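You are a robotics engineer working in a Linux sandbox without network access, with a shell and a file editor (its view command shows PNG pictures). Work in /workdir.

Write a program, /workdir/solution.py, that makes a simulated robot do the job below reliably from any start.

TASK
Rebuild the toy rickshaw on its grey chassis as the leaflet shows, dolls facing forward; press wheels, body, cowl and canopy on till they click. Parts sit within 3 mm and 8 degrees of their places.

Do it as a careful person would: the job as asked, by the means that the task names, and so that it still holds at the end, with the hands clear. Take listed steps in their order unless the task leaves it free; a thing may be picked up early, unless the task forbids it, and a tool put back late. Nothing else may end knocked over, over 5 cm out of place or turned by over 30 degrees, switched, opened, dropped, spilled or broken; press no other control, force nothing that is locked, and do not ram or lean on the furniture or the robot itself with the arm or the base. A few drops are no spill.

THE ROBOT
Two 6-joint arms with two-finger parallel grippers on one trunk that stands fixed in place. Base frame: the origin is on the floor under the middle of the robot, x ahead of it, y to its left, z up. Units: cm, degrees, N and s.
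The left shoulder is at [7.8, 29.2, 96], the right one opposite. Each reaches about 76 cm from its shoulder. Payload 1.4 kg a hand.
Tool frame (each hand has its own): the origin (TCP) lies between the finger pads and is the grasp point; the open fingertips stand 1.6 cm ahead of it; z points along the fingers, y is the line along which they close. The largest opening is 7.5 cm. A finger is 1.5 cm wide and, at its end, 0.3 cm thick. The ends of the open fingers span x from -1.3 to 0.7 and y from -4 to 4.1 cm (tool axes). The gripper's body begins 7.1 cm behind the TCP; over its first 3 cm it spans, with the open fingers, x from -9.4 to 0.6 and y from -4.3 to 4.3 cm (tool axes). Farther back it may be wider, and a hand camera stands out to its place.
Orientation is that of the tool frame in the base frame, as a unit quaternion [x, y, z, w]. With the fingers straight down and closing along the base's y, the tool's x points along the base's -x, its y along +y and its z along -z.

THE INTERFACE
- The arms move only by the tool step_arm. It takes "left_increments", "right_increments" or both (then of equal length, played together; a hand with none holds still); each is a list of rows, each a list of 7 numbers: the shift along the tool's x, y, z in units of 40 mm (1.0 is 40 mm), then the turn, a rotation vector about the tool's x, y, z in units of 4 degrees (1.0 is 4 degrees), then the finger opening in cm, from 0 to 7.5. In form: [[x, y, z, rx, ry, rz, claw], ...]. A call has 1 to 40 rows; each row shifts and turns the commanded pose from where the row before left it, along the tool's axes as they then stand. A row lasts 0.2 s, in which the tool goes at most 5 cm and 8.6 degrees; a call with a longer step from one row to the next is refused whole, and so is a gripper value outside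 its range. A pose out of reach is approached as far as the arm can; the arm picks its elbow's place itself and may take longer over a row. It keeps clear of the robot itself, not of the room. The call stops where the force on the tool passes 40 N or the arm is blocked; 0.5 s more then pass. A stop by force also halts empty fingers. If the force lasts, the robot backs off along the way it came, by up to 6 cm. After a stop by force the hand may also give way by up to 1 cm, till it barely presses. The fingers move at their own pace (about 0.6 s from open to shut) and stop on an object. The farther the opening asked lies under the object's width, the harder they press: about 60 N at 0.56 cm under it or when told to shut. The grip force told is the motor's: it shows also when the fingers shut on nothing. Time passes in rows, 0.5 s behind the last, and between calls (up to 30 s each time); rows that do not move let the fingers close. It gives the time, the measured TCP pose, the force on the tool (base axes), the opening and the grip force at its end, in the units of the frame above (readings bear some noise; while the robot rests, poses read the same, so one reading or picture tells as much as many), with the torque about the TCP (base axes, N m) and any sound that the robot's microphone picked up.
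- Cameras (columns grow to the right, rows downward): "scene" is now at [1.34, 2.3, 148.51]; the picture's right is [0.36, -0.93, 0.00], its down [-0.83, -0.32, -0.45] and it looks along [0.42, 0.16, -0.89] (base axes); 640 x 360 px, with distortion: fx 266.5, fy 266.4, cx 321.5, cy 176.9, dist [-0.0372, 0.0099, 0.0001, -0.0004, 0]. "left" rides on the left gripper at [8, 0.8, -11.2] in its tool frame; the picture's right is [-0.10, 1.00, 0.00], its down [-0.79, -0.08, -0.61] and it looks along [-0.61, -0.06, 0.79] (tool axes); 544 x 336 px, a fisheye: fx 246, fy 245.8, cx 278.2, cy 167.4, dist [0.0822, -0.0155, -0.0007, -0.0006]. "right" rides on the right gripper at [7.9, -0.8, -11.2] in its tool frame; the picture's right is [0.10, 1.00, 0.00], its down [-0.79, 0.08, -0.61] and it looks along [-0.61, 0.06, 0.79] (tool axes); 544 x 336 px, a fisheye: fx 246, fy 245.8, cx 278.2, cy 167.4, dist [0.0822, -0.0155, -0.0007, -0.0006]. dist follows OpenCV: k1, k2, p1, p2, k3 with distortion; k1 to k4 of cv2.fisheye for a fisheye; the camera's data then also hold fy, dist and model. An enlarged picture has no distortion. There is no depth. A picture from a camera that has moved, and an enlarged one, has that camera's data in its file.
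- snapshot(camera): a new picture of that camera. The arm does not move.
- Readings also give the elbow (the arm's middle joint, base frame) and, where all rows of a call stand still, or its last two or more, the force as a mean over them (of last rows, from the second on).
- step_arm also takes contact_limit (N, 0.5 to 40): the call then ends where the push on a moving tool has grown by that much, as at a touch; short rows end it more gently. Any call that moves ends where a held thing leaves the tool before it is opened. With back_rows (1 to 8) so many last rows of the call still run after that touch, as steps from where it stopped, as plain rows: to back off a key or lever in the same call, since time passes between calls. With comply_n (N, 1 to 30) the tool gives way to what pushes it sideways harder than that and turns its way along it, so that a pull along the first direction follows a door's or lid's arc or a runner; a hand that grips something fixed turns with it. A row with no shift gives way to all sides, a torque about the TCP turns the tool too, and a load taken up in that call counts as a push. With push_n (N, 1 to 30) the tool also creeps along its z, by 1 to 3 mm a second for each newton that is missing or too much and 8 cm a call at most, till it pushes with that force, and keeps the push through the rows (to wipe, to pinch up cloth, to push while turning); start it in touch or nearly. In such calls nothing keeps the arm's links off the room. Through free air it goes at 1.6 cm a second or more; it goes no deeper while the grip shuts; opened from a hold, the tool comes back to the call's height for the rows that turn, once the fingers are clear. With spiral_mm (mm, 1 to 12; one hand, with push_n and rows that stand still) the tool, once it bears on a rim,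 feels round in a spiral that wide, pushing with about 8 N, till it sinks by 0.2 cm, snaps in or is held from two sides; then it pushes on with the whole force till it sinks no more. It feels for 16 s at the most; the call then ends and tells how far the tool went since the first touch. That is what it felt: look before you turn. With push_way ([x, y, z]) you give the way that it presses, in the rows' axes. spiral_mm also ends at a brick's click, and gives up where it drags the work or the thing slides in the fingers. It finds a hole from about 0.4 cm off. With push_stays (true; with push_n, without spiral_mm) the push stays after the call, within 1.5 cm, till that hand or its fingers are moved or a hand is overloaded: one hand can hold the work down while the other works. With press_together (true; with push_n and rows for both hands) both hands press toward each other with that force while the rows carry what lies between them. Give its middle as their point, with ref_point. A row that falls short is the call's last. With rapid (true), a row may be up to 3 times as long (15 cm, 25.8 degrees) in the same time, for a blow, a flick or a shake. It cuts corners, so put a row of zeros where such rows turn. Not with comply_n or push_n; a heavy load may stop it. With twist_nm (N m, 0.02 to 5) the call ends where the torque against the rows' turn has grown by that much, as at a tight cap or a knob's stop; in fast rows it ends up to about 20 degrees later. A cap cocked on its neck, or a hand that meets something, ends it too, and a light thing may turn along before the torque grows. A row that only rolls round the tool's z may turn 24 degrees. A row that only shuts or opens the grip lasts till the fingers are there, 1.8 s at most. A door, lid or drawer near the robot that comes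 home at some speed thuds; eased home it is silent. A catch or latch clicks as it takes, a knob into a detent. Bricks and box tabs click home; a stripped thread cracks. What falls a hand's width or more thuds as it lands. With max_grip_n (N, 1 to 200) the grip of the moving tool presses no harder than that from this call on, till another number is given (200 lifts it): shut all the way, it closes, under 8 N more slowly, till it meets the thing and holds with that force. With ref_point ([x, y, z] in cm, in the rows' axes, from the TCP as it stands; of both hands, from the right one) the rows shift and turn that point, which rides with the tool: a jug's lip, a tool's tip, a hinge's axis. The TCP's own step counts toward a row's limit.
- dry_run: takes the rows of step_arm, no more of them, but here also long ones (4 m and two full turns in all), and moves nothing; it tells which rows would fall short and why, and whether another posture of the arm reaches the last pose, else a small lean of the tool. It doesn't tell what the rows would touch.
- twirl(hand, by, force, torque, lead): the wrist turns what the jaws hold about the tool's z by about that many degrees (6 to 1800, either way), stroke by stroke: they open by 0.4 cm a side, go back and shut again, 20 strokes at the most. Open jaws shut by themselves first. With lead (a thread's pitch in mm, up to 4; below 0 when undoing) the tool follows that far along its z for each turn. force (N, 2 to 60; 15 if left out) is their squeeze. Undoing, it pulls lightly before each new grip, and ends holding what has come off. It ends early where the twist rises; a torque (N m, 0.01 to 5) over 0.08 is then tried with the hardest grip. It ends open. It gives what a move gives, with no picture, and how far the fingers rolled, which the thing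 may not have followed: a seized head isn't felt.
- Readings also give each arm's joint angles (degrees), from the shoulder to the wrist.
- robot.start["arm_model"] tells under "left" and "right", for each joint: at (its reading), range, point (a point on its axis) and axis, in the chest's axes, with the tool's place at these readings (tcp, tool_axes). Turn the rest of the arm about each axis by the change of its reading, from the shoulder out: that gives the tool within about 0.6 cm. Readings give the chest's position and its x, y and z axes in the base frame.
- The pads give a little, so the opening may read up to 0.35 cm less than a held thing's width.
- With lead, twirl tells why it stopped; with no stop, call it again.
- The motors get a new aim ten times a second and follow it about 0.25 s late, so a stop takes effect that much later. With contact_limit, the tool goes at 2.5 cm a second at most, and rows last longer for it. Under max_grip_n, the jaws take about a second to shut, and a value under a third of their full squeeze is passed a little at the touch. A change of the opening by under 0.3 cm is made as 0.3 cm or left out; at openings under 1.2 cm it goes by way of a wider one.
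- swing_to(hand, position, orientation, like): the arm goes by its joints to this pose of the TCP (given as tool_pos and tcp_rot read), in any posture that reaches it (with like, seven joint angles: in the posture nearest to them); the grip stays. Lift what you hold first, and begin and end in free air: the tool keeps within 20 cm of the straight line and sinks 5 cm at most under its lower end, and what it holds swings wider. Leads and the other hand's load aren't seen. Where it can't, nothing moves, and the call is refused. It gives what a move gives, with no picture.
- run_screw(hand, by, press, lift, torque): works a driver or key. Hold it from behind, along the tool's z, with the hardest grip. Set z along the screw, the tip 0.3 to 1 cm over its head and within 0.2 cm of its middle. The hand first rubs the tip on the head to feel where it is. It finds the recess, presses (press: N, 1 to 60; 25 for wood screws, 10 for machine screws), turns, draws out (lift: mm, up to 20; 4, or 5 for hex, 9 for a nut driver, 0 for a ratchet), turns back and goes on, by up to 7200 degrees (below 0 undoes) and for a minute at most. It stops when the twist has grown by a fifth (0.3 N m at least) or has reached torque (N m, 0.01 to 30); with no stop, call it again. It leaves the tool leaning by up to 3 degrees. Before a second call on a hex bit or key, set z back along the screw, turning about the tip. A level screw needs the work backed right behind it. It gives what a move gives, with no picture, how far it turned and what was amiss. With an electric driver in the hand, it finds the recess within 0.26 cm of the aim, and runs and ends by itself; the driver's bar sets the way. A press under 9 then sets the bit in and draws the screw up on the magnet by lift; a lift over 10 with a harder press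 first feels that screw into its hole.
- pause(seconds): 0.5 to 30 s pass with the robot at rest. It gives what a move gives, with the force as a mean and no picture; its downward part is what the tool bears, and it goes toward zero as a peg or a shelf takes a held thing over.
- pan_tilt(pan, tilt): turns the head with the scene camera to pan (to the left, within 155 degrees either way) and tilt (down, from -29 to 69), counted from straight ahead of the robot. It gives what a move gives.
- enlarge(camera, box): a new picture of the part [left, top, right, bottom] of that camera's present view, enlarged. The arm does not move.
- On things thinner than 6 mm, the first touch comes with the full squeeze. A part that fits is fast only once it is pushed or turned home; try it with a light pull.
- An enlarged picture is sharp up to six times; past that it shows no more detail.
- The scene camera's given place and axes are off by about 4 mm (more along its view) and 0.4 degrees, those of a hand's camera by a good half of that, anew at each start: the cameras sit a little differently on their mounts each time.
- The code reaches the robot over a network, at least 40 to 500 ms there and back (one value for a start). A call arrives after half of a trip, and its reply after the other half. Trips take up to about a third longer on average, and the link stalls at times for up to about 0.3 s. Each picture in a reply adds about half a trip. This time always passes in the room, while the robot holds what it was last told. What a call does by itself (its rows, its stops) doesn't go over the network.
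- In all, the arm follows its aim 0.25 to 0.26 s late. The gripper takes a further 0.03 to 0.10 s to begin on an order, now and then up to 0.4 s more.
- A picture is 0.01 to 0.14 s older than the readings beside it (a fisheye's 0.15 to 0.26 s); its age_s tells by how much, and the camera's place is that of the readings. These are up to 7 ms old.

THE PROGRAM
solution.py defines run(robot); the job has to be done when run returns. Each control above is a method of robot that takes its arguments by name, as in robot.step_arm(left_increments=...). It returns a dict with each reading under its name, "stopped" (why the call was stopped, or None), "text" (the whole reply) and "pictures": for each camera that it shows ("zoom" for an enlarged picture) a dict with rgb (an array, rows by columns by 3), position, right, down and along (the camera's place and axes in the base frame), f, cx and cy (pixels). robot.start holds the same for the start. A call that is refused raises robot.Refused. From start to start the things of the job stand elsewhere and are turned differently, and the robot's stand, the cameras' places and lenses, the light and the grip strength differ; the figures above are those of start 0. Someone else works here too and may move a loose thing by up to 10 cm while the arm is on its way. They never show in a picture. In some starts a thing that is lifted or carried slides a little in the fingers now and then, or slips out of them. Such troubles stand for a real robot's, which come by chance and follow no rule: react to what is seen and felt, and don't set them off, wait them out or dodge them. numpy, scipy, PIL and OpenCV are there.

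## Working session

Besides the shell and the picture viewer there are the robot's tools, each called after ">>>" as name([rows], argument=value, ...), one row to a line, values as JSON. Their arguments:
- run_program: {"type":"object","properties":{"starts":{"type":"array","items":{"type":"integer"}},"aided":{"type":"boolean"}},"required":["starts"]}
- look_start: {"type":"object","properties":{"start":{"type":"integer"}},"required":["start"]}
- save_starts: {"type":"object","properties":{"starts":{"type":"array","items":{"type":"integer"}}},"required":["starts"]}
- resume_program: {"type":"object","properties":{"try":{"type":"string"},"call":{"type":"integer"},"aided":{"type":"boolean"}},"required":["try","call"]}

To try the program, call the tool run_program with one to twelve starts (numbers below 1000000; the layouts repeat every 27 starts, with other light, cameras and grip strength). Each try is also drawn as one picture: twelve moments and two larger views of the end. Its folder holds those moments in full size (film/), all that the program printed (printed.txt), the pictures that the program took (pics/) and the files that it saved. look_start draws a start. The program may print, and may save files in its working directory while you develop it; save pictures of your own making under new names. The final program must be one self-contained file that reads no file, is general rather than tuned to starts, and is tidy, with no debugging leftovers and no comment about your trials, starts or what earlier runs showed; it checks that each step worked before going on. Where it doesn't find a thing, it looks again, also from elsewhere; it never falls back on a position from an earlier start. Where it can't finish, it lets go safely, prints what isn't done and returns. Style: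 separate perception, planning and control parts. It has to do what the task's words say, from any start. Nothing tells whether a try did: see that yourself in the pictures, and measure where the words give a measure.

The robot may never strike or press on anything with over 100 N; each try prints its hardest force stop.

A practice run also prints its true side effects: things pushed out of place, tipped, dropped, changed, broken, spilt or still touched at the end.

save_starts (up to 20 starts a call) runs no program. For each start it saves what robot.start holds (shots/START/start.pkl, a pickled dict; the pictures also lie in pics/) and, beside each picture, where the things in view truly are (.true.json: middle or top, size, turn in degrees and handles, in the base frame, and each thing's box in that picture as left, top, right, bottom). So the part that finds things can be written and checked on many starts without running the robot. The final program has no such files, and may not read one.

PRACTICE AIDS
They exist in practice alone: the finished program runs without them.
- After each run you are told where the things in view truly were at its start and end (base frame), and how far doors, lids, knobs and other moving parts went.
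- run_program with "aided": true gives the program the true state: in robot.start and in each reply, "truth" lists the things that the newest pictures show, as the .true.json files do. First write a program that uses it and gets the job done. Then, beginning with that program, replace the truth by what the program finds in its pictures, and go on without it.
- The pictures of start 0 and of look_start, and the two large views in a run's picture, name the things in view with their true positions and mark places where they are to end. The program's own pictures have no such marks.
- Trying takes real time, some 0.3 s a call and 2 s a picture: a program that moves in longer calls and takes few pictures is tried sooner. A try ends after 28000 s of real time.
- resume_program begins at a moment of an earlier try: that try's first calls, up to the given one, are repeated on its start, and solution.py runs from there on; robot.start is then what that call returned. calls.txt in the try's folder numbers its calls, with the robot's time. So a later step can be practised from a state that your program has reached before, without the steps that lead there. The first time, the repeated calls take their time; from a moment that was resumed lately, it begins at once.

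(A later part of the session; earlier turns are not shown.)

>>> run_program(starts=[0,1,2,3,4,5,6,7,8], aided=true)

```text
start 0: the program ran to its end; ended at 24 s after 18 calls; force stops 0; side effects: none; picture: runs/032_start0/film.png
truly, at the start (base frame, cm): rickshaw chassis middle [34.5, 14.9, 75.0], turned -17.0 degrees; rear bench middle [48.3, 48.0, 76.4], turned -82.0 degrees; passenger doll middle [49.4, 40.1, 76.4], turned -82.0 degrees; driver seat middle [39.2, 0.0, 76.0], turned -91.0 degrees; driver doll middle [34.3, -22.9, 76.4], turned 77.0 degrees; handlebar middle [52.2, -5.7, 74.9], turned -90.0 degrees; toy suitcase middle [43.2, -23.0, 75.2], turned 90.0 degrees; rickshaw wheel middle [36.7, 57.9, 74.9], turned -82.0 degrees; rickshaw wheel middle [37.7, 51.0, 74.9], turned -82.0 degrees; rickshaw wheel middle [38.7, 44.0, 74.9], turned -82.0 degrees; rickshaw wheel middle [39.8, 37.1, 74.9], turned -82.0 degrees; rear body middle [46.8, 57.5, 76.0], turned -82.0 degrees; front cowl middle [49.4, -1.5, 75.7], turned -91.0 degrees; rickshaw canopy middle [49.1, -17.0, 77.6], turned -91.0 degrees; white parts tray middle [44.2, -11.2, 74.8], turned -91.0 degrees; cream parts tray middle [44.0, 48.4, 74.7], turned -82.0 degrees
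truly, at the end (base frame, cm): rickshaw chassis middle [34.5, 14.9, 75.0], turned -17.0 degrees; rear bench middle [48.3, 48.0, 76.4], turned -82.0 degrees; passenger doll middle [49.4, 40.1, 76.4], turned -82.0 degrees; driver seat middle [39.2, 0.0, 76.0], turned -91.0 degrees; driver doll middle [34.3, -22.9, 76.4], turned 77.0 degrees; handlebar middle [52.2, -5.7, 74.9], turned -90.0 degrees; toy suitcase middle [43.2, -23.0, 75.2], turned 90.0 degrees; rickshaw wheel middle [36.7, 57.9, 74.9], turned -82.0 degrees; rickshaw wheel middle [37.7, 51.0, 74.9], turned -82.0 degrees; rickshaw wheel middle [38.7, 44.0, 74.9], turned -82.0 degrees; rickshaw wheel middle [39.8, 37.1, 74.9], turned -82.0 degrees; rear body middle [46.8, 57.5, 76.0], turned -82.0 degrees; front cowl middle [49.4, -1.5, 75.7], turned -91.0 degrees; rickshaw canopy middle [49.1, -17.0, 77.6], turned -91.0 degrees; white parts tray middle [44.2, -11.2, 74.8], turned -91.0 degrees; cream parts tray middle [44.0, 48.4, 74.7], turned -82.0 degrees

start 1: the program ran to its end; ended at 22 s after 18 calls; force stops 0; side effects: none; picture: runs/032_start1/film.png
truly, at the start (base frame, cm): rickshaw chassis middle [43.3, 0.7, 75.0], turned -69.0 degrees; rear bench middle [59.9, 30.2, 76.4], turned -72.0 degrees; passenger doll middle [62.4, 22.6, 76.4], turned -72.0 degrees; driver seat middle [47.8, -14.9, 76.0], turned -93.0 degrees; driver doll middle [51.7, -25.6, 76.4], turned 43.0 degrees; handlebar middle [66.3, -20.1, 74.5], turned -92.0 degrees; toy suitcase middle [44.3, -32.2, 75.2], turned 169.0 degrees; rickshaw wheel middle [46.8, 38.1, 74.9], turned -72.0 degrees; rickshaw wheel middle [49.0, 31.4, 74.9], turned -72.0 degrees; rickshaw wheel middle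 [51.2, 24.8, 74.9], turned -72.0 degrees; rickshaw wheel middle [53.4, 18.1, 74.9], turned -72.0 degrees; rear body middle [56.9, 39.4, 76.0], turned -72.0 degrees; front cowl middle [57.9, -16.7, 75.7], turned -93.0 degrees; rickshaw canopy middle [57.2, -32.2, 77.6], turned -93.0 degrees; white parts tray middle [52.4, -26.3, 74.8], turned -93.0 degrees; cream parts tray middle [55.6, 29.9, 74.7], turned -72.0 degrees
truly, at the end (base frame, cm): rickshaw chassis middle [43.3, 0.7, 75.0], turned -69.0 degrees; rear bench middle [59.9, 30.2, 76.4], turned -72.0 degrees; passenger doll middle [62.4, 22.6, 76.4], turned -72.0 degrees; driver seat middle [47.8, -14.9, 76.0], turned -93.0 degrees; driver doll middle [51.7, -25.6, 76.4], turned 43.0 degrees; handlebar middle [66.3, -20.1, 74.5], turned -92.0 degrees; toy suitcase middle [44.3, -32.2, 75.2], turned 169.0 degrees; rickshaw wheel middle [46.8, 38.1, 74.9], turned -72.0 degrees; rickshaw wheel middle [49.0, 31.4, 74.9], turned -72.0 degrees; rickshaw wheel middle [51.2, 24.8, 74.9], turned -72.0 degrees; rickshaw wheel middle [53.4, 18.1, 74.9], turned -72.0 degrees; rear body middle [56.9, 39.4, 76.0], turned -72.0 degrees; front cowl middle [57.9, -16.7, 75.7], turned -93.0 degrees; rickshaw canopy middle [57.2, -32.2, 77.6], turned -93.0 degrees; cream parts tray middle [55.6, 29.9, 74.7], turned -72.0 degrees; white parts tray middle [52.4, -26.3, 74.8], turned -93.0 degrees

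start 2: the program ran to its end; ended at 24 s after 18 calls; force stops 0; side effects: none; picture: runs/032_start2/film.png
truly, at the start (base frame, cm): rickshaw chassis middle [54.4, 16.6, 75.0], turned -177.0 degrees; rear bench middle [55.1, 48.2, 76.4], turned -93.0 degrees; passenger doll middle [54.7, 40.2, 76.4], turned -93.0 degrees; driver seat middle [41.7, 2.8, 76.0], turned -91.0 degrees; driver doll middle [54.8, -3.6, 76.4], turned -3.0 degrees; handlebar middle [60.6, -10.3, 75.3], turned 164.0 degrees; toy suitcase middle [41.4, -18.3, 75.2], turned -91.0 degrees; rickshaw wheel middle [45.4, 53.2, 74.9], turned -93.0 degrees; rickshaw wheel middle [45.0, 46.3, 74.9], turned -93.0 degrees; rickshaw wheel middle [44.6, 39.3, 74.9], turned -93.0 degrees; rear body middle [55.7, 57.8, 76.0], turned -93.0 degrees; front cowl middle [51.9, 1.3, 75.7], turned -91.0 degrees; rickshaw canopy middle [49.2, -12.7, 77.6], turned 102.0 degrees; cream parts tray middle [51.0, 49.4, 74.7], turned -93.0 degrees; white parts tray middle [46.7, -8.4, 74.8], turned -91.0 degrees
truly, at the end (base frame, cm): rickshaw chassis middle [54.4, 16.6, 75.0], turned -177.0 degrees; rear bench middle [55.1, 48.2, 76.4], turned -93.0 degrees; passenger doll middle [54.7, 40.2, 76.4], turned -93.0 degrees; driver seat middle [41.7, 2.8, 76.0], turned -91.0 degrees; driver doll middle [54.8, -3.6, 76.4], turned -3.0 degrees; handlebar middle [60.6, -10.3, 75.3], turned 164.0 degrees; toy suitcase middle [41.4, -18.3, 75.2], turned -91.0 degrees; rickshaw wheel middle [45.8, 60.2, 74.9], turned -93.0 degrees; rickshaw wheel middle [45.4, 53.2, 74.9], turned -93.0 degrees; rickshaw wheel middle [45.0, 46.3, 74.9], turned -93.0 degrees; rickshaw wheel middle [44.6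, 39.3, 74.9], turned -93.0 degrees; rear body middle [55.7, 57.8, 76.0], turned -93.0 degrees; front cowl middle [51.9, 1.3, 75.7], turned -91.0 degrees; rickshaw canopy middle [49.2, -12.7, 77.6], turned 102.0 degrees; white parts tray middle [46.7, -8.4, 74.8], turned -91.0 degrees; cream parts tray middle [51.0, 49.4, 74.7], turned -93.0 degrees

start 3: the program ran to its end; ended at 21 s after 18 calls; force stops 0; side effects: none; picture: runs/032_start3/film.png
truly, at the start (base frame, cm): rickshaw chassis middle [49.1, 14.6, 75.0], turned 33.0 degrees; rear bench middle [63.6, 39.1, 76.4], turned -92.0 degrees; passenger doll middle [63.3, 31.1, 76.4], turned -92.0 degrees; driver seat middle [52.4, -7.9, 76.0], turned -93.0 degrees; driver doll middle [72.4, -21.3, 76.0], turned -57.0 degrees; handlebar middle [66.4, -26.4, 75.7], turned 50.0 degrees; toy suitcase middle [49.2, -16.7, 75.2], turned -18.0 degrees; rickshaw wheel middle [53.9, 50.9, 74.9], turned -92.0 degrees; rickshaw wheel middle [53.7, 43.9, 74.9], turned -92.0 degrees; rickshaw wheel middle [53.5, 36.9, 74.9], turned -92.0 degrees; rickshaw wheel middle [53.3, 29.9, 74.9], turned -92.0 degrees; rear body middle [63.8, 48.8, 76.0], turned -92.0 degrees; front cowl middle [62.5, -9.8, 75.7], turned -93.0 degrees; rickshaw canopy middle [48.0, -31.0, 77.5], turned -106.0 degrees; white parts tray middle [57.0, -19.3, 74.8], turned -93.0 degrees
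truly, at the end (base frame, cm): rickshaw chassis middle [49.1, 14.6, 75.0], turned 33.0 degrees; rear bench middle [63.6, 39.1, 76.4], turned -92.0 degrees; passenger doll middle [63.3, 31.1, 76.4], turned -92.0 degrees; driver seat middle [52.4, -7.9, 76.0], turned -93.0 degrees; driver doll middle [72.4, -21.3, 76.0], turned -57.0 degrees; handlebar middle [66.4, -26.4, 75.7], turned 50.0 degrees; toy suitcase middle [49.2, -16.7, 75.2], turned -18.0 degrees; rickshaw wheel middle [53.9, 50.9, 74.9], turned -92.0 degrees; rickshaw wheel middle [53.7, 43.9, 74.9], turned -92.0 degrees; rickshaw wheel middle [53.5, 36.9, 74.9], turned -92.0 degrees; rickshaw wheel middle [53.3, 29.9, 74.9], turned -92.0 degrees; rear body middle [63.8, 48.8, 76.0], turned -92.0 degrees; front cowl middle [62.5, -9.8, 75.7], turned -93.0 degrees; rickshaw canopy middle [48.0, -31.0, 77.5], turned -106.0 degrees; white parts tray middle [57.0, -19.3, 74.8], turned -93.0 degrees; cream parts tray middle [59.4, 40.3, 74.7], turned -92.0 degrees

start 4: the program ran to its end; ended at 21 s after 18 calls; force stops 0; side effects: none; picture: runs/032_start4/film.png
truly, at the start (base frame, cm): rickshaw chassis middle [50.2, 14.2, 75.0], turned 122.0 degrees; rear bench middle [50.6, 46.3, 76.4], turned -80.0 degrees; passenger doll middle [51.9, 38.4, 76.4], turned -80.0 degrees; driver seat middle [37.7, -0.4, 76.0], turned -90.0 degrees; driver doll middle [57.6, -12.6, 76.0], turned 25.0 degrees; handlebar middle [40.1, -23.0, 75.7], turned 132.0 degrees; toy suitcase middle [36.5, -9.4, 75.2], turned -23.0 degrees; rickshaw wheel middle [38.8, 55.9, 74.9], turned -80.0 degrees; rickshaw wheel middle [40.0, 49.0, 74.9], turned -80.0 degrees; rickshaw wheel middle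 [41.2, 42.1, 74.9], turned -80.0 degrees; rickshaw wheel middle [42.3, 35.2, 74.9], turned -80.0 degrees; rear body middle [49.0, 55.8, 76.0], turned -80.0 degrees; front cowl middle [47.9, -1.7, 75.7], turned -90.0 degrees; rickshaw canopy middle [48.5, -15.0, 77.6], turned 81.0 degrees; cream parts tray middle [46.3, 46.6, 74.7], turned -80.0 degrees; white parts tray middle [42.9, -11.5, 74.8], turned -90.0 degrees
truly, at the end (base frame, cm): rickshaw chassis middle [50.2, 14.2, 75.0], turned 122.0 degrees; rear bench middle [50.6, 46.3, 76.4], turned -80.0 degrees; passenger doll middle [51.9, 38.4, 76.4], turned -80.0 degrees; driver seat middle [37.7, -0.4, 76.0], turned -90.0 degrees; driver doll middle [57.6, -12.6, 76.0], turned 25.0 degrees; handlebar middle [40.1, -23.0, 75.7], turned 132.0 degrees; toy suitcase middle [36.5, -9.4, 75.2], turned -23.0 degrees; rickshaw wheel middle [38.8, 55.9, 74.9], turned -80.0 degrees; rickshaw wheel middle [40.0, 49.0, 74.9], turned -80.0 degrees; rickshaw wheel middle [41.2, 42.1, 74.9], turned -80.0 degrees; rickshaw wheel middle [42.3, 35.2, 74.9], turned -80.0 degrees; rear body middle [49.0, 55.8, 76.0], turned -80.0 degrees; front cowl middle [47.9, -1.7, 75.7], turned -90.0 degrees; rickshaw canopy middle [48.5, -15.0, 77.6], turned 81.0 degrees; white parts tray middle [42.9, -11.5, 74.8], turned -90.0 degrees; cream parts tray middle [46.3, 46.6, 74.7], turned -80.0 degrees

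start 5: the program ran to its end; ended at 23 s after 18 calls; force stops 0; side effects: none; picture: runs/032_start5/film.png
truly, at the start (base frame, cm): rickshaw chassis middle [49.9, 11.8, 75.0], turned 16.0 degrees; rear bench middle [59.9, 44.5, 76.4], turned -71.0 degrees; passenger doll middle [62.5, 36.9, 76.4], turned -71.0 degrees; driver seat middle [48.3, -0.6, 76.0], turned -84.0 degrees; driver doll middle [45.7, -19.8, 76.4], turned -172.0 degrees; handlebar middle [50.6, -24.3, 74.9], turned -2.0 degrees; toy suitcase middle [46.4, -14.6, 75.2], turned 147.0 degrees; rickshaw wheel middle [46.7, 52.1, 74.9], turned -71.0 degrees; rickshaw wheel middle [49.0, 45.5, 74.9], turned -71.0 degrees; rickshaw wheel middle [51.3, 38.9, 74.9], turned -71.0 degrees; rickshaw wheel middle [53.6, 32.2, 74.9], turned -71.0 degrees; rear body middle [56.8, 53.6, 76.0], turned -71.0 degrees; front cowl middle [58.6, -0.9, 75.7], turned -84.0 degrees; rickshaw canopy middle [56.1, -13.4, 77.6], turned -81.0 degrees; cream parts tray middle [55.6, 44.0, 74.7], turned -71.0 degrees
truly, at the end (base frame, cm): rickshaw chassis middle [49.9, 11.8, 75.0], turned 16.0 degrees; rear bench middle [59.9, 44.5, 76.4], turned -71.0 degrees; passenger doll middle [62.5, 36.9, 76.4], turned -71.0 degrees; driver seat middle [48.3, -0.6, 76.0], turned -84.0 degrees; driver doll middle [45.7, -19.8, 76.4], turned -172.0 degrees; handlebar middle [50.6, -24.3, 74.9], turned -2.0 degrees; toy suitcase middle [46.4, -14.6, 75.2], turned 147.0 degrees; rickshaw wheel middle [46.7, 52.1, 74.9], turned -71.0 degrees; rickshaw wheel middle [49.0, 45.5, 74.9], turned -71.0 degrees; rickshaw wheel middle [51.3, 38.9, 74.9], turned -71.0 degrees; rickshaw wheel middle [53.6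, 32.2, 74.9], turned -71.0 degrees; rear body middle [56.8, 53.6, 76.0], turned -71.0 degrees; front cowl middle [58.6, -0.9, 75.7], turned -84.0 degrees; rickshaw canopy middle [56.1, -13.4, 77.6], turned -81.0 degrees; white parts tray middle [54.5, -11.2, 74.8], turned -84.0 degrees; cream parts tray middle [55.6, 44.0, 74.7], turned -71.0 degrees

start 6: the program ran to its end; ended at 22 s after 18 calls; force stops 0; side effects: none; picture: runs/032_start6/film.png
truly, at the start (base frame, cm): rickshaw chassis middle [34.5, 15.0, 75.0], turned 35.0 degrees; rear bench middle [50.2, 40.2, 76.4], turned -90.0 degrees; passenger doll middle [50.2, 32.2, 76.4], turned -90.0 degrees; driver seat middle [37.7, -7.4, 76.0], turned -89.0 degrees; driver doll middle [41.1, -17.8, 76.4], turned -134.0 degrees; handlebar middle [55.5, -26.0, 74.5], turned -90.0 degrees; toy suitcase middle [33.8, -30.0, 75.2], turned -92.0 degrees; rickshaw wheel middle [40.1, 51.6, 74.9], turned -90.0 degrees; rickshaw wheel middle [40.1, 44.6, 74.9], turned -90.0 degrees; rickshaw wheel middle [40.2, 37.6, 74.9], turned -90.0 degrees; rickshaw wheel middle [40.2, 30.6, 74.9], turned -90.0 degrees; rear body middle [50.1, 49.8, 76.0], turned -90.0 degrees; front cowl middle [47.9, -8.6, 75.7], turned -89.0 degrees; rickshaw canopy middle [47.4, -19.4, 77.6], turned 90.0 degrees; white parts tray middle [43.0, -18.5, 74.8], turned -89.0 degrees; rickshaw leaflet middle [67.0, -11.8, 87.3], turned -91.0 degrees
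truly, at the end (base frame, cm): rickshaw chassis middle [34.5, 15.0, 75.0], turned 35.0 degrees; rear bench middle [50.2, 40.2, 76.4], turned -90.0 degrees; passenger doll middle [50.2, 32.2, 76.4], turned -90.0 degrees; driver seat middle [37.7, -7.4, 76.0], turned -89.0 degrees; driver doll middle [41.1, -17.8, 76.4], turned -134.0 degrees; handlebar middle [55.5, -26.0, 74.5], turned -90.0 degrees; toy suitcase middle [33.8, -30.0, 75.2], turned -92.0 degrees; rickshaw wheel middle [40.1, 51.6, 74.9], turned -90.0 degrees; rickshaw wheel middle [40.1, 44.6, 74.9], turned -90.0 degrees; rickshaw wheel middle [40.2, 37.6, 74.9], turned -90.0 degrees; rickshaw wheel middle [40.2, 30.6, 74.9], turned -90.0 degrees; rear body middle [50.1, 49.8, 76.0], turned -90.0 degrees; front cowl middle [47.9, -8.6, 75.7], turned -89.0 degrees; rickshaw canopy middle [47.4, -19.4, 77.6], turned 90.0 degrees; white parts tray middle [43.0, -18.5, 74.8], turned -89.0 degrees; cream parts tray middle [46.0, 41.2, 74.7], turned -90.0 degrees

start 7: the program ran to its end; ended at 25 s after 18 calls; force stops 0; side effects: none; picture: runs/032_start7/film.png
truly, at the start (base frame, cm): rickshaw chassis middle [39.2, 6.1, 75.0], turned 8.0 degrees; rear bench middle [55.3, 34.5, 76.4], turned -94.0 degrees; passenger doll middle [54.8, 26.5, 76.4], turned -94.0 degrees; driver seat middle [44.4, -10.3, 76.0], turned -93.0 degrees; driver doll middle [39.1, -23.0, 76.4], turned -106.0 degrees; handlebar middle [43.7, -35.7, 75.7], turned -55.0 degrees; toy suitcase middle [41.9, -28.2, 75.2], turned 96.0 degrees; rickshaw wheel middle [46.0, 46.6, 74.9], turned -94.0 degrees; rickshaw wheel middle [45.6, 39.7, 74.9], turned -94.0 degrees; rickshaw wheel middle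 [45.1, 32.7, 74.9], turned -94.0 degrees; rickshaw wheel middle [44.7, 25.7, 74.9], turned -94.0 degrees; rear body middle [55.9, 44.1, 76.0], turned -94.0 degrees; front cowl middle [54.5, -12.2, 75.7], turned -93.0 degrees; rickshaw canopy middle [52.9, -23.8, 77.6], turned 58.0 degrees; white parts tray middle [48.9, -21.7, 74.8], turned -93.0 degrees; cream parts tray middle [51.2, 35.8, 74.7], turned -94.0 degrees
truly, at the end (base frame, cm): rickshaw chassis middle [39.2, 6.1, 75.0], turned 8.0 degrees; rear bench middle [55.3, 34.5, 76.4], turned -94.0 degrees; passenger doll middle [54.8, 26.5, 76.4], turned -94.0 degrees; driver seat middle [44.4, -10.3, 76.0], turned -93.0 degrees; driver doll middle [39.1, -23.0, 76.4], turned -106.0 degrees; handlebar middle [43.7, -35.7, 75.7], turned -55.0 degrees; toy suitcase middle [41.9, -28.2, 75.2], turned 96.0 degrees; rickshaw wheel middle [46.0, 46.6, 74.9], turned -94.0 degrees; rickshaw wheel middle [45.6, 39.7, 74.9], turned -94.0 degrees; rickshaw wheel middle [45.1, 32.7, 74.9], turned -94.0 degrees; rickshaw wheel middle [44.7, 25.7, 74.9], turned -94.0 degrees; rear body middle [55.9, 44.1, 76.0], turned -94.0 degrees; front cowl middle [54.5, -12.2, 75.7], turned -93.0 degrees; rickshaw canopy middle [52.9, -23.8, 77.6], turned 58.0 degrees; cream parts tray middle [51.2, 35.8, 74.7], turned -94.0 degrees; white parts tray middle [48.9, -21.7, 74.8], turned -93.0 degrees

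start 8: the program ran to its end; ended at 20 s after 18 calls; force stops 0; side effects: none; picture: runs/032_start8/film.png
truly, at the start (base frame, cm): rickshaw chassis middle [50.6, 19.6, 75.0], turned 38.0 degrees; rear bench middle [53.6, 43.3, 76.4], turned -93.0 degrees; passenger doll middle [53.3, 35.3, 76.4], turned -93.0 degrees; driver seat middle [44.5, -1.4, 76.0], turned -92.0 degrees; driver doll middle [45.2, -17.7, 76.4], turned 96.0 degrees; handlebar middle [40.9, -13.4, 75.7], turned -177.0 degrees; toy suitcase middle [40.6, -25.6, 75.2], turned -28.0 degrees; rickshaw wheel middle [44.1, 55.3, 74.9], turned -93.0 degrees; rickshaw wheel middle [43.8, 48.3, 74.9], turned -93.0 degrees; rickshaw wheel middle [43.5, 41.3, 74.9], turned -93.0 degrees; rickshaw wheel middle [43.2, 34.3, 74.9], turned -93.0 degrees; rear body middle [54.0, 52.9, 76.0], turned -93.0 degrees; front cowl middle [54.6, -3.1, 75.7], turned -92.0 degrees; rickshaw canopy middle [54.1, -18.7, 77.6], turned -92.0 degrees; white parts tray middle [49.3, -12.8, 74.8], turned -92.0 degrees; cream parts tray middle [49.5, 44.5, 74.7], turned -93.0 degrees
truly, at the end (base frame, cm): rickshaw chassis middle [50.6, 19.6, 75.0], turned 38.0 degrees; rear bench middle [53.6, 43.3, 76.4], turned -93.0 degrees; passenger doll middle [53.3, 35.3, 76.4], turned -93.0 degrees; driver seat middle [44.5, -1.4, 76.0], turned -92.0 degrees; driver doll middle [45.2, -17.7, 76.4], turned 96.0 degrees; handlebar middle [40.9, -13.4, 75.7], turned -177.0 degrees; toy suitcase middle [40.6, -25.6, 75.2], turned -28.0 degrees; rickshaw wheel middle [44.1, 55.3, 74.9], turned -93.0 degrees; rickshaw wheel middle [43.8, 48.3, 74.9], turned -93.0 degrees; rickshaw wheel middle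 [43.5, 41.3, 74.9], turned -93.0 degrees; rickshaw wheel middle [43.2, 34.3, 74.9], turned -93.0 degrees; rear body middle [54.0, 52.9, 76.0], turned -93.0 degrees; front cowl middle [54.6, -3.1, 75.7], turned -92.0 degrees; rickshaw canopy middle [54.1, -18.7, 77.6], turned -92.0 degrees; white parts tray middle [49.3, -12.8, 74.8], turned -92.0 degrees; cream parts tray middle [49.5, 44.5, 74.7], turned -93.0 degrees
```

```bash
cd /workdir && cat src/vision.py src/belief.py src/eyes.py
```

```text
import functools
import cv2
import numpy as np
from scipy.ndimage import gaussian_filter1d, grey_dilation, maximum_filter1d
from geo import *
from shapes import *


def tones(rgb):
    """Lightness and two colour differences, on a scale that shadows change little."""
    r, g, b = np.moveaxis(np.log(np.asarray(rgb, np.float32) + 40), -1, 0)
    return np.stack([(r + g + b) / 3, (r - g) * 0.9, (b - g) * 0.9], -1)


class Picture:
    """A camera picture with its lens; `pose` is the camera's place as the robot reads it."""

    def __init__(self, data):
        self.rgb = data["rgb"]
        self.pose = pose(data["position"], orthonormal(np.array([data["right"], data["down"], data["along"]]).T))
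        self.focal = np.array([data["f"], data.get("fy", data["f"])])
        self.centre = np.array([data["cx"], data["cy"]])
        self.fisheye = np.asarray(data["dist"]) if data.get("model") == "fisheye" else None
        self.size = np.array(self.rgb.shape[1::-1])
        self.tones, self.blurs = tones(cv2.GaussianBlur(self.rgb.astype(np.float32), (0, 0), 0.6)), {}

    def _bend(self, angle):
        return angle * (1 + sum(k * angle ** (2 * i + 2) for i, k in enumerate(self.fisheye)))

    def pixels(self, points):
        """Pixels of points given in the camera's frame."""
        if self.fisheye is None:
            return points[..., :2] / np.maximum(points[..., 2:], 1e-3) * self.focal + self.centre
        out = np.linalg.norm(points[..., :2], axis=-1, keepdims=True) + 1e-9
        angle = np.minimum(np.arctan2(out, points[..., 2:]), 1.7)
        return points[..., :2] / out * self._bend(angle) * self.focal + self.centre

    def rays(self, pixels):
        """Unit rays, in the camera's frame, through pixels."""
        flat = (np.asarray(pixels, float) - self.centre) / self.focal
        if self.fisheye is None:
            return unit(np.concatenate([flat, np.ones_like(flat[..., :1])], -1))
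        bent = np.linalg.norm(flat, axis=-1, keepdims=True) + 1e-9
        angles = np.linspace(0, 1.6, 400)
        angle = np.interp(bent, self._bend(angles), angles)
        return np.concatenate([flat / bent * np.sin(angle), np.cos(angle)], -1)

    def blurred(self, pixels):
        level = int(round(2 * np.log2(max(pixels, 0.5))))
        if level not in self.blurs:
            self.blurs[level] = cv2.GaussianBlur(self.tones, (0, 0), 2 ** (level / 2))
        return self.blurs[level]

    def inside(self, pixels, margin=2):
        return np.all((pixels > margin) & (pixels < self.size - 1 - margin), -1)

    def sample(self, pixels, image=None):
        pixels = pixels.astype(np.float32)
        return cv2.remap(self.tones if image is None else image, pixels[..., 0], pixels[..., 1], cv2.INTER_LINEAR,
                         borderMode=cv2.BORDER_REPLICATE)


def first_hits(placed, rays):
    """Depth and colour of what each ray from the camera meets; `placed` holds (shape, pose in the camera)."""
    depth, colour = np.full(len(rays), np.inf), np.tile(np.array(COLOURS["table"], float), (len(rays), 1))
    for shape, t in placed:
        hit, solid = shape.cast(inv(t)[:3, 3], rays @ t[:3, :3])
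        nearer = hit < depth
        depth[nearer], colour[nearer] = hit[nearer], shape.colours[solid[nearer]]
    return depth, colour


CLEAR_EDGE = 0.45  # the rating from which an edge counts in full


class Outline:
    """The edges of a shape that a picture should show, and how well the picture shows an edge beside each."""

    def __init__(self, picture, shape, t, others=(), most=420):
        point = apply(t, shape.point)
        ray = unit(point)
        local = ray @ t[:3, :3]
        facing_a, facing_b = -np.sum(shape.face_a * local, 1), -np.sum(shape.face_b * local, 1)
        rim = facing_a * facing_b < 0
        index = np.flatnonzero(rim | (shape.sharp & (facing_a > 0) & (facing_b > 0)))
        across = np.cross(shape.tangent[index], local[index])
        weight = np.linalg.norm(across, axis=1) * shape.length[index] * shape.trust[index]
        across = unit(across)
        across *= np.where(np.sum(across * (shape.face_a + shape.face_b)[index], 1) < 0, -1, 1)[:, None]
        normal = across @ t[:3, :3].T
        point = point[index] + normal * shape.radius[index, None]
        keep = np.flatnonzero(picture.inside(picture.pixels(point), 4) & (point[:, 2] > 1) & (weight > 0.01))
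        if len(keep) > 2 * most:
            weight *= len(keep) / (2 * most)
            keep = keep[np.linspace(0, len(keep) - 1, 2 * most).astype(int)]
        index, point, normal, weight = index[keep], point[keep], normal[keep], weight[keep]
        distance = np.linalg.norm(point, axis=1)
        rays = unit(np.vstack([point + 0.045 * normal, point - 0.045 * normal]))
        depth, colour = first_hits([(shape, t), *others], rays)
        depth = depth.reshape(2, -1) - distance
        contrast = -np.diff(tones(colour).reshape(2, -1, 3), axis=0)[0]
        distinct = np.linalg.norm(contrast, axis=1) > 0.25
        rim = rim[index]
        seen = (depth[0] > np.where(rim, -0.03, -0.25)) & (depth[1] > -0.45) & (depth[1] < 0.45)
        seen &= distinct | ~rim | (depth[0] > 0.15)
        glancing = rim & shape.sharp[index] & (np.maximum(facing_a, facing_b)[index] < 0.25)
        weight *= np.where(distinct, 1.0, 0.3) * np.where(glancing, 0.4, 1.0)
        self.index, self.weight, self.distinct, self.rim = index[seen], weight[seen], distinct[seen], rim[seen]
        self.point, self.normal, self.contrast = point[seen], normal[seen], contrast[seen]
        self.local_point, self.local_normal = apply(inv(t), self.point), self.normal @ t[:3, :3]
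        self.slopes = np.hstack([self.local_normal, np.cross(self.local_point, self.local_normal) * [1, 1, shape.alike > 0]])
        self.picture = picture
        self.pixel = picture.pixels(self.point)
        tangent = unit(picture.pixels(self.point + 0.01 * np.cross(self.normal, unit(self.point))) - self.pixel)
        outward = (picture.pixels(self.point + 0.01 * self.normal) - self.pixel) / 0.01
        outward -= tangent * np.sum(outward * tangent, 1, keepdims=True)
        self.scale = np.linalg.norm(outward, axis=1)
        self.tangent, self.outward = tangent, unit(outward)

    def __len__(self):
        return len(self.index)

    def doubt(self, covariance):
        """By how many cm the outline may be off if the pose has this covariance."""
        return np.sqrt(np.average(np.sum(self.slopes @ covariance * self.slopes, 1), weights=self.weight))

    def search(self, span):
        """Rates each step, up to `span` pixels to both sides of each point, as a place for its edge."""
        self.span = span = int(np.ceil(span)) + 3
        steps = np.arange(-span, span + 1)
        line = self.pixel[:, None] + steps[:, None] * self.outward[:, None]
        width = np.clip(0.07 * np.median(self.scale), 1.0, 3.0)
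        strips = [self.picture.sample(line + s * width * self.tangent[:, None]) for s in (-1, 0, 1)]
        slope = gaussian_filter1d(sum(strips) / 3, 0.9, axis=1, order=1, mode="nearest")
        plain = np.linalg.norm(slope, axis=2)
        signed = np.einsum("nsc,nc->ns", slope, unit(self.contrast))
        doubt = np.interp(np.linalg.norm(self.contrast, axis=1), [0.25, 0.5, 0.9], [1.0, 0.7, 0.25])
        strength = np.maximum(signed, doubt[:, None] * plain)
        askew = np.linalg.norm(strips[2] - strips[0], axis=2) / (2 * width)
        clear = np.maximum(strength - 0.8 * askew - 0.004, 0)
        full = 0.012 + 0.03 * np.sum(self.contrast ** 2, 1, keepdims=True)
        peak = strength >= maximum_filter1d(strength, 3, axis=1)
        self.rating = np.where(peak & self.picture.inside(line, 1), clear / (clear + full), 0)
        self.rating[:, [0, -1]] = 0
        bend = np.minimum(np.roll(strength, 1, 1) + np.roll(strength, -1, 1) - 2 * strength, -1e-9)
        self.place = steps + np.clip((np.roll(strength, 1, 1) - np.roll(strength, -1, 1)) / (2 * bend), -0.5, 0.5)
        return self

    def offsets(self, t):
        """How many pixels outward each edge point lies if the shape stands at `t`."""
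        moved = apply(t, self.local_point)
        return np.sum((self.picture.pixels(moved) - self.pixel) * self.outward, 1)

    def match(self, offsets, slack):
        """For each point, the way in pixels to its likeliest edge, and that edge's merit."""
        gap = self.place - offsets[:, None]
        merit = self.rating ** 2 * np.exp(-0.5 * (gap / slack) ** 2)
        best = merit.argmax(1)[:, None]
        return np.take_along_axis(gap, best, 1)[:, 0], np.take_along_axis(merit, best, 1)[:, 0]

    def likeness(self, poses, slack):
        """For each pose, how well the colours `slack` cm within and beyond the outline differ as they should."""
        chosen = np.flatnonzero(self.distinct)
        chosen = chosen[::1 + len(chosen) // 70]
        points = self.local_point[chosen] + np.multiply.outer((slack, -slack), self.local_normal[chosen])
        pixels = self.picture.pixels(apply(poses.astype(np.float32), points.reshape(-1, 3).astype(np.float32)))
        beyond, within = np.split(self.picture.sample(pixels, self.picture.blurred(0.4 * slack * np.median(self.scale))), 2, 1)
        contrast, weight = self.contrast[chosen], self.weight[chosen]
        found = np.einsum("mnc,nc->mn", beyond - within, unit(contrast).astype(np.float32))
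        return found / (np.abs(found) + 0.3 * norm(contrast)) @ weight / (weight.sum() + 1e-9)

    def agreement(self, t=None):
        """The share of the outline that has an edge right on it."""
        gap = self.place - (0 if t is None else self.offsets(t)[:, None])
        slack = np.maximum(1.2, 0.04 * self.scale)[:, None]
        found = np.max(np.minimum(self.rating / CLEAR_EDGE, 1) * (np.abs(gap) < slack), 1)
        return float(self.weight @ found / (self.weight.sum() + 1e-9))


SCATTER = np.vstack([np.zeros(6), np.random.default_rng(0).normal(size=(1999, 6))])


def scan(outline, shape, guess, covariance, count):
    """Tries ever nearer poses about a guess; gives the one whose colours look most like the picture, and how like."""
    middle = pose(shape.middle)
    root = np.linalg.cholesky(adjoint(inv(middle)) @ covariance @ adjoint(inv(middle)).T + 1e-10 * np.eye(6))
    best = np.zeros((1, 6))
    for slack, width, share in ((0.3, 1.4, 1), (0.2, 0.45, 3), (0.12, 0.15, 5)):
        tries = np.resize(best, (count // share, 6)) + width * SCATTER[:count // share]
        twists = tries @ root.T
        poses = guess @ middle @ pose(twists[:, :3], rot(twists[:, 3:])) @ inv(middle)
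        merit = outline.likeness(poses, slack) - 0.004 * np.sum(tries ** 2, 1)
        best = tries[np.argsort(-merit)[:6]]
    return poses[merit.argmax()], merit.max()


def alignments(outline, covariance):
    """A few small and unlike twists of a shape that bring much of its outline onto edges of the picture."""
    doubt, scale = outline.doubt(covariance), np.median(outline.scale)
    root = np.linalg.cholesky(covariance + 1e-10 * np.eye(6)) * min(1, 0.3 / doubt)
    outline.search(np.clip(3.2 * doubt, 0.15, 1) * scale)
    slopes = (outline.slopes * outline.scale[:, None] @ root).astype(np.float32)
    weight, steps = outline.weight / outline.weight.sum(), outline.rating.shape[1]
    best = np.zeros((1, 6))
    for slack, width, count, kept in ((0.09, 1.3, 2000, 8), (0.06, 0.35, 1000, 8), (0.04, 0.12, 660, 3)):
        reach = max(1, slack * scale)
        bell = -0.5 * (np.arange(-int(2.5 * reach), int(2.5 * reach) + 1) / reach) ** 2
        found = np.exp(grey_dilation(np.log(np.minimum(outline.rating / CLEAR_EDGE, 1) + 1e-9), structure=bell[None]))
        found[:, [0, -1]] = 0
        tries = np.resize(best, (count, 6)) + width * SCATTER[:count]
        offsets = tries.astype(np.float32) @ slopes.T
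        places = np.clip((offsets + outline.span + 0.5).astype(np.int32), 0, steps - 1) + steps * np.arange(len(found))
        merit = found.ravel()[places] @ weight - 0.004 * np.sum(tries ** 2, 1)
        order, chosen = np.argsort(-merit)[:300], []
        while len(order) and len(chosen) < kept:
            chosen.append(order[0])
            order = order[(offsets[order] - offsets[order[0]]) ** 2 @ weight > (0.07 * scale) ** 2]
        best = tries[chosen]
    return best[merit[chosen] > merit.max() - 0.08] @ root.T


class Fit:
    """The pose near `start` that suits both a shape's edges in a picture and a guess with its covariance."""

    def __init__(self, picture, shape, guess, covariance, others, start, slack):
        self.picture, self.shape, self.guess, self.others = picture, shape, guess, others
        self.pose, self.information, self.stiffness = start, np.zeros((6, 6)), np.linalg.inv(covariance)
        for slack in np.geomspace(slack, 0.042, 2 + (slack > 0.13)):
            self._settle(slack)

    def _settle(self, slack):
        outline = Outline(self.picture, self.shape, self.pose, self.others)
        self.extent, self.agreement = outline.weight.sum(), 0.0
        if len(outline) < 6:
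            return
        scale = np.median(outline.scale)
        outline.search(max(3.0, 2.5 * slack * scale))
        slopes = np.column_stack([outline.slopes, outline.rim]) * outline.scale[:, None]
        swelling = 0.0
        for narrowing in (1.0, 0.8, 0.6, 0.5, 0.4):
            reach = max(0.9, narrowing * slack * scale)
            gap, merit = outline.match(outline.offsets(self.pose) + swelling * slopes[:, 6], reach)
            weight = merit * outline.weight / (0.3 + (0.012 * scale) ** 2 + 0.1 * reach ** 2)
            normal, pull = (slopes.T * weight) @ slopes, slopes.T @ (weight * gap)
            firmness = 1 / (0.012 ** 2 + (0.3 / scale) ** 2)
            normal[6, 6] += firmness
            pull[6] -= firmness * swelling
            self.information = normal[:6, :6] - np.outer(normal[6, :6], normal[6, :6]) / normal[6, 6]
            normal[:6, :6] += self.stiffness
            pull[:6] -= self.stiffness @ self.twist
            step = np.linalg.solve(normal, pull)
            self.pose, swelling = self.pose @ twist_pose(step[:6]), swelling + step[6]
        self.agreement = outline.agreement(self.pose)

    @property
    def twist(self):
        return pose_twist(inv(self.guess) @ self.pose)

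    @property
    def surprise(self):
        """How many standard deviations the fit lies from the guess."""
        return float(np.sqrt(self.twist @ self.stiffness @ self.twist))

    @property
    def merit(self):
        return self.agreement - 0.004 * self.surprise ** 2


def best_fit(picture, shape, guess, covariance, others):
    """The best of the fits that begin at the guess, where the colours point, and where nearby edges do."""
    fit = functools.partial(Fit, picture, shape, guess, covariance, others)
    outline = Outline(picture, shape, guess, others, 130)
    doubt = outline.doubt(covariance) if len(outline) > 5 else 0
    slack = np.clip(2 * doubt, 0.1, 0.22)
    fits = [fit(guess, slack)]

    def best():
        return max((each for each in fits if each.extent >= 0.7 * fits[0].extent), key=lambda each: each.merit)

    if fits[0].agreement < 0.9 and doubt > 0.1 and outline.distinct.sum() > 8:
        fits.append(fit(scan(outline, shape, guess, covariance, 2000 if doubt > 0.25 else 600)[0], slack))
    if best().agreement < 0.9 and doubt > 0.03:
        near = best().pose if doubt > 0.3 else guess
        outline = Outline(picture, shape, near, others, 130)
        if len(outline) > 5:
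            fits += [fit(near @ twist_pose(twist), 0.1) for twist in alignments(outline, covariance)]
    return best()
import numpy as np
from geo import *
from vision import *


class Belief:
    """One Gaussian over the errors of the arms, the cameras and the things: an extended Kalman filter."""

    def __init__(self):
        self.nodes, self.covariance = [], np.zeros((0, 0))

    def enrol(self, node, covariance):
        start, size = len(self.covariance), len(covariance)
        self.covariance = np.pad(self.covariance, (0, size))
        self.covariance[start:, start:] = covariance
        self.nodes.append(node)
        return slice(start, start + size)

    def slope(self, a, b):
        """How the pose of `b` as seen from `a` (None: the room) changes with the errors, in the axes of `b`."""
        return b.slope() if a is None else b.slope() - adjoint(inv(b.pose) @ a.pose) @ a.slope()

    def doubt(self, a, b):
        slope = self.slope(a, b)
        return slope @ self.covariance @ slope.T

    def _correct(self, a, b, at, target, noise, information):
        """Moves frame `at` on `b` toward `target` in `a`, as far as the covariances and `noise` let it."""
        total = np.zeros(len(self.covariance))
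        for _ in range(3):
            slope = adjoint(inv(at)) @ self.slope(a, b)
            shared = self.covariance @ slope.T
            prior = slope @ shared + noise
            miss = pose_twist(inv(b.pose @ at) @ (target if a is None else a.pose @ target))
            step = shared @ np.linalg.solve(prior, miss + slope @ total) - total
            for node in self.nodes:
                node.nudge(step[node.span])
            total += step
        weight = np.linalg.inv(prior) if information is None else np.linalg.solve(np.eye(6) + information @ prior,
                                                                                  information)
        self.covariance -= shared @ weight @ shared.T
        self.covariance = (self.covariance + self.covariance.T) / 2

    def tell(self, a, b, expected, cm, degrees, at=np.eye(4)):
        """Takes in that frame `at` on `b` lies at `expected` in `a`, within these spreads."""
        self._correct(a, b, at, expected, spread(cm, degrees), None)

    def absorb(self, camera, thing, fit):
        self._correct(camera, thing, np.eye(4), fit.pose, FIT_NOISE, fit.information)


FIT_NOISE = spread(0.012, 0.2)


class Frame:
    """A pose that is fixed to a parent (None: the room) and known only within some spread."""

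    def __init__(self, belief, parent, local, cm, degrees):
        self.belief, self.parent, self.local = belief, parent, local
        self.span = belief.enrol(self, spread(cm, degrees))

    @property
    def pose(self):
        return self.local if self.parent is None else self.parent.pose @ self.local

    def slope(self):
        slope = np.zeros((6, len(self.belief.covariance)))
        if self.parent is not None:
            slope = adjoint(inv(self.local)) @ self.parent.slope()
        slope[:, self.span] += np.eye(6)
        return slope

    def nudge(self, step):
        self.local = self.local @ twist_pose(step)

    def attach(self, parent):
        """From now on it moves with `parent`."""
        change = np.eye(len(self.belief.covariance))
        change[self.span] = self.belief.slope(parent, self)
        self.belief.covariance = change @ self.belief.covariance @ change.T
        self.parent, self.local = parent, self.pose if parent is None else inv(parent.pose) @ self.pose

    def loosen(self, covariance):
        """It may have moved by so much."""
        self.belief.covariance[self.span, self.span] += covariance

    def place(self, parent, local, covariance):
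        """Forgets what was known and starts from a new guess."""
        self.belief.covariance[self.span] = self.belief.covariance[:, self.span] = 0
        self.parent, self.local = parent, local
        self.loosen(covariance)


class Wrist:
    """The true pose of a tool. It differs from the read one by each joint's offset, its give under the arm's weight
    and its play, by the first joint's backlash, and by a wobble. Play and wobble are forgotten as the arm moves on."""

    OFFSET, GIVE, PLAY = [1.5, 1.5, 1.5, 2, 2, 3], [0, 0.1, 0.1, 0.4, 0.4, 0.4], [0.05, 0.03, 0.03, 0.06, 0.1, 0.1]
    VARIANCE = np.r_[np.radians([*OFFSET, *GIVE, *PLAY]) ** 2, np.diag(spread(0.2, 0.5))]
    BACKLASH = 0.12

    def __init__(self, belief, chain, read, joints):
        self.belief, self.chain, self.read, self.joints = belief, chain, read, joints
        self.errors, self.lag = np.zeros(24), 0.0
        self.span = belief.enrol(self, np.diag(self.VARIANCE))
        self.nudge(0)

    def _true_joints(self, joints, errors, lag):
        give = errors[6:12] * self.chain.weight_torques(joints)
        return joints + np.degrees(errors[:6] + give + errors[12:18]) + lag * np.eye(6)[0]

    def _error(self, joints, errors, lag):
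        return inv(self.chain.pose(joints)) @ self.chain.pose(self._true_joints(joints, errors, lag)) @ twist_pose(errors[18:])

    def nudge(self, step):
        self.errors = self.errors + step
        self.true_joints = self._true_joints(self.joints, self.errors, self.lag)
        self.pose = self.read @ self._error(self.joints, self.errors, self.lag)

    def slope(self):
        tool, points, axes = self.chain.forward(self.true_joints)
        turns = np.hstack([np.cross(axes, tool[:3, 3] - points) @ tool[:3, :3], axes @ tool[:3, :3]]).T
        slope = np.zeros((6, len(self.belief.covariance)))
        slope[:, self.span] = np.hstack([turns, turns * self.chain.weight_torques(self.joints), turns, np.eye(6)])
        return slope

    def _kept(self, read, joints):
        """The shares of the errors that are left after a move to these readings."""
        way = np.linalg.norm(read[:3, 3] - self.read[:3, 3]) / 30 + angle_between(read, self.read) / 60
        play = np.exp(-np.abs(joints - self.joints) / 0.25 - min(0.3, 10 * way))
        return np.r_[np.ones(12), play, np.full(6, np.exp(-(way / 0.7) ** 2 - 0.03 * way - 0.0003))]

    def as_read(self, goal):
        """What the motors will read when the tool truly stands at `goal`."""
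        now, then = self.chain.inverse(np.array([self.pose, goal]))
        lag = np.clip(self.lag - 4 * (then - now)[0], -self.BACKLASH, self.BACKLASH)
        left = self.errors * self._kept(goal @ inv(self.pose) @ self.read, self.joints + then - now)
        return goal @ inv(self._error(2 * then - self._true_joints(then, left, lag), left, lag))

    def moved_to(self, read, joints, passed=()):
        """Takes in new readings, and the poses that the motors have passed on the way to them."""
        swings = self.chain.inverse(np.array([self.read, *passed, read]))[:, 0]
        behind = swings - swings[-1]
        last = np.r_[behind[0], behind[np.abs(behind) > 3 * self.BACKLASH]][-1]
        kept, covariance = self._kept(read, joints), self.belief.covariance
        self.read, self.joints, self.lag = read, joints, np.clip(self.lag + last, -self.BACKLASH, self.BACKLASH)
        covariance[self.span] *= kept[:, None]
        covariance[:, self.span] *= kept
        covariance[self.span, self.span] += np.diag((1 - kept ** 2) * self.VARIANCE)
        self.nudge(self.errors * (kept - 1))

    def loosen(self, covariance):
        """A load may have bent the arm by so much more than its motors tell."""
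        wobble = slice(self.span.stop - 6, self.span.stop)
        self.belief.covariance[wobble, wobble] += covariance
import numpy as np
from geo import *
from rig import *
from plan import *


class Eyes:
    """Measures things in the hands' pictures and tells the belief."""

    def __init__(self, rig):
        self.rig = rig

    def others(self, hand, thing):
        view = inv(hand.camera.pose)
        return [(other.shape, view @ other.pose) for other in self.rig.scenery if other is not thing]

    def fit(self, picture, hand, thing, extra=0, start=None):
        doubt = self.rig.belief.doubt(hand.camera, thing) + FIT_NOISE + extra
        problem = picture, thing.shape, inv(hand.camera.pose) @ thing.pose, doubt, self.others(hand, thing)
        return best_fit(*problem) if start is None else Fit(*problem, start, 0.06)

    def take_in(self, picture, hand, thing):
        """Fits a thing where it is believed to be; one that is free to shift, also a little beside that.
        Tells whether it was seen there; None if it should be hidden."""
        fit = first = self.fit(picture, hand, thing)
        if fit.extent < 1.5:
            return None
        free = isinstance(thing, Thing) and not isinstance(thing.parent, Thing)
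        leeway, least = (0.25, 4), 0.55
        for wider in ((0.25, 4), (0.9, 12)) if free else ():
            if fit.agreement < 0.85:
                second = self.fit(picture, hand, thing, self.shifts(hand, thing, *wider)[2])
                if second.extent > 0.7 * first.extent and second.agreement > fit.agreement + 0.1 + 0.7 / second.extent:
                    fit, leeway, least = second, wider, 0.68
        if fit.agreement < least or fit.extent < 1.5:
            return False
        if free and (fit is not first or fit.surprise > 3.5):
            fit = self.allow_for(fit, hand, thing, leeway)
        self.rig.belief.absorb(hand.camera, thing, fit)
        return True

    @staticmethod
    def shifts(hand, thing, cm, degrees):
        """The covariances of a slide of the thing and of a sway of the hand, and what both do to the view."""
        slide, sway = thing.play(cm, degrees), spread(cm / 3, degrees / 6) * (thing.holder is not hand)
        lever = adjoint(inv(thing.pose) @ hand.tool.pose)
        return slide, sway, slide + lever @ sway @ lever.T

    def allow_for(self, fit, hand, thing, leeway):
        """Loosens the belief just enough to explain a fit, and fits anew from there."""
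        slide, sway, both = self.shifts(hand, thing, *leeway)
        doubt = self.rig.belief.doubt(hand.camera, thing) + FIT_NOISE
        share = next((s for s in 0.5 ** np.arange(7, 0, -1) if fit.twist @ np.linalg.solve(doubt + s * both, fit.twist) < 8), 1)
        thing.loosen(share * slide)
        hand.tool.loosen(share * sway)
        return self.fit(fit.picture, hand, thing, start=fit.pose)

    def measure(self, hand, things, point=None, radius=None):
        """Takes an enlarged picture about the first thing, or a point, and tells which things were seen in it."""
        point = things[0].middle if point is None else point
        picture = hand.picture(point, radius or things[0].shape.reach + 1.5)
        return [self.take_in(picture, hand, thing) for thing in things]

    def know_fingers(self, hand):
        """Finds how the camera sits on the hand."""
        return self.measure(hand, [hand.tool], apply(hand.tool.pose, (0, 0, -0.5)), 6.5)[0]
```

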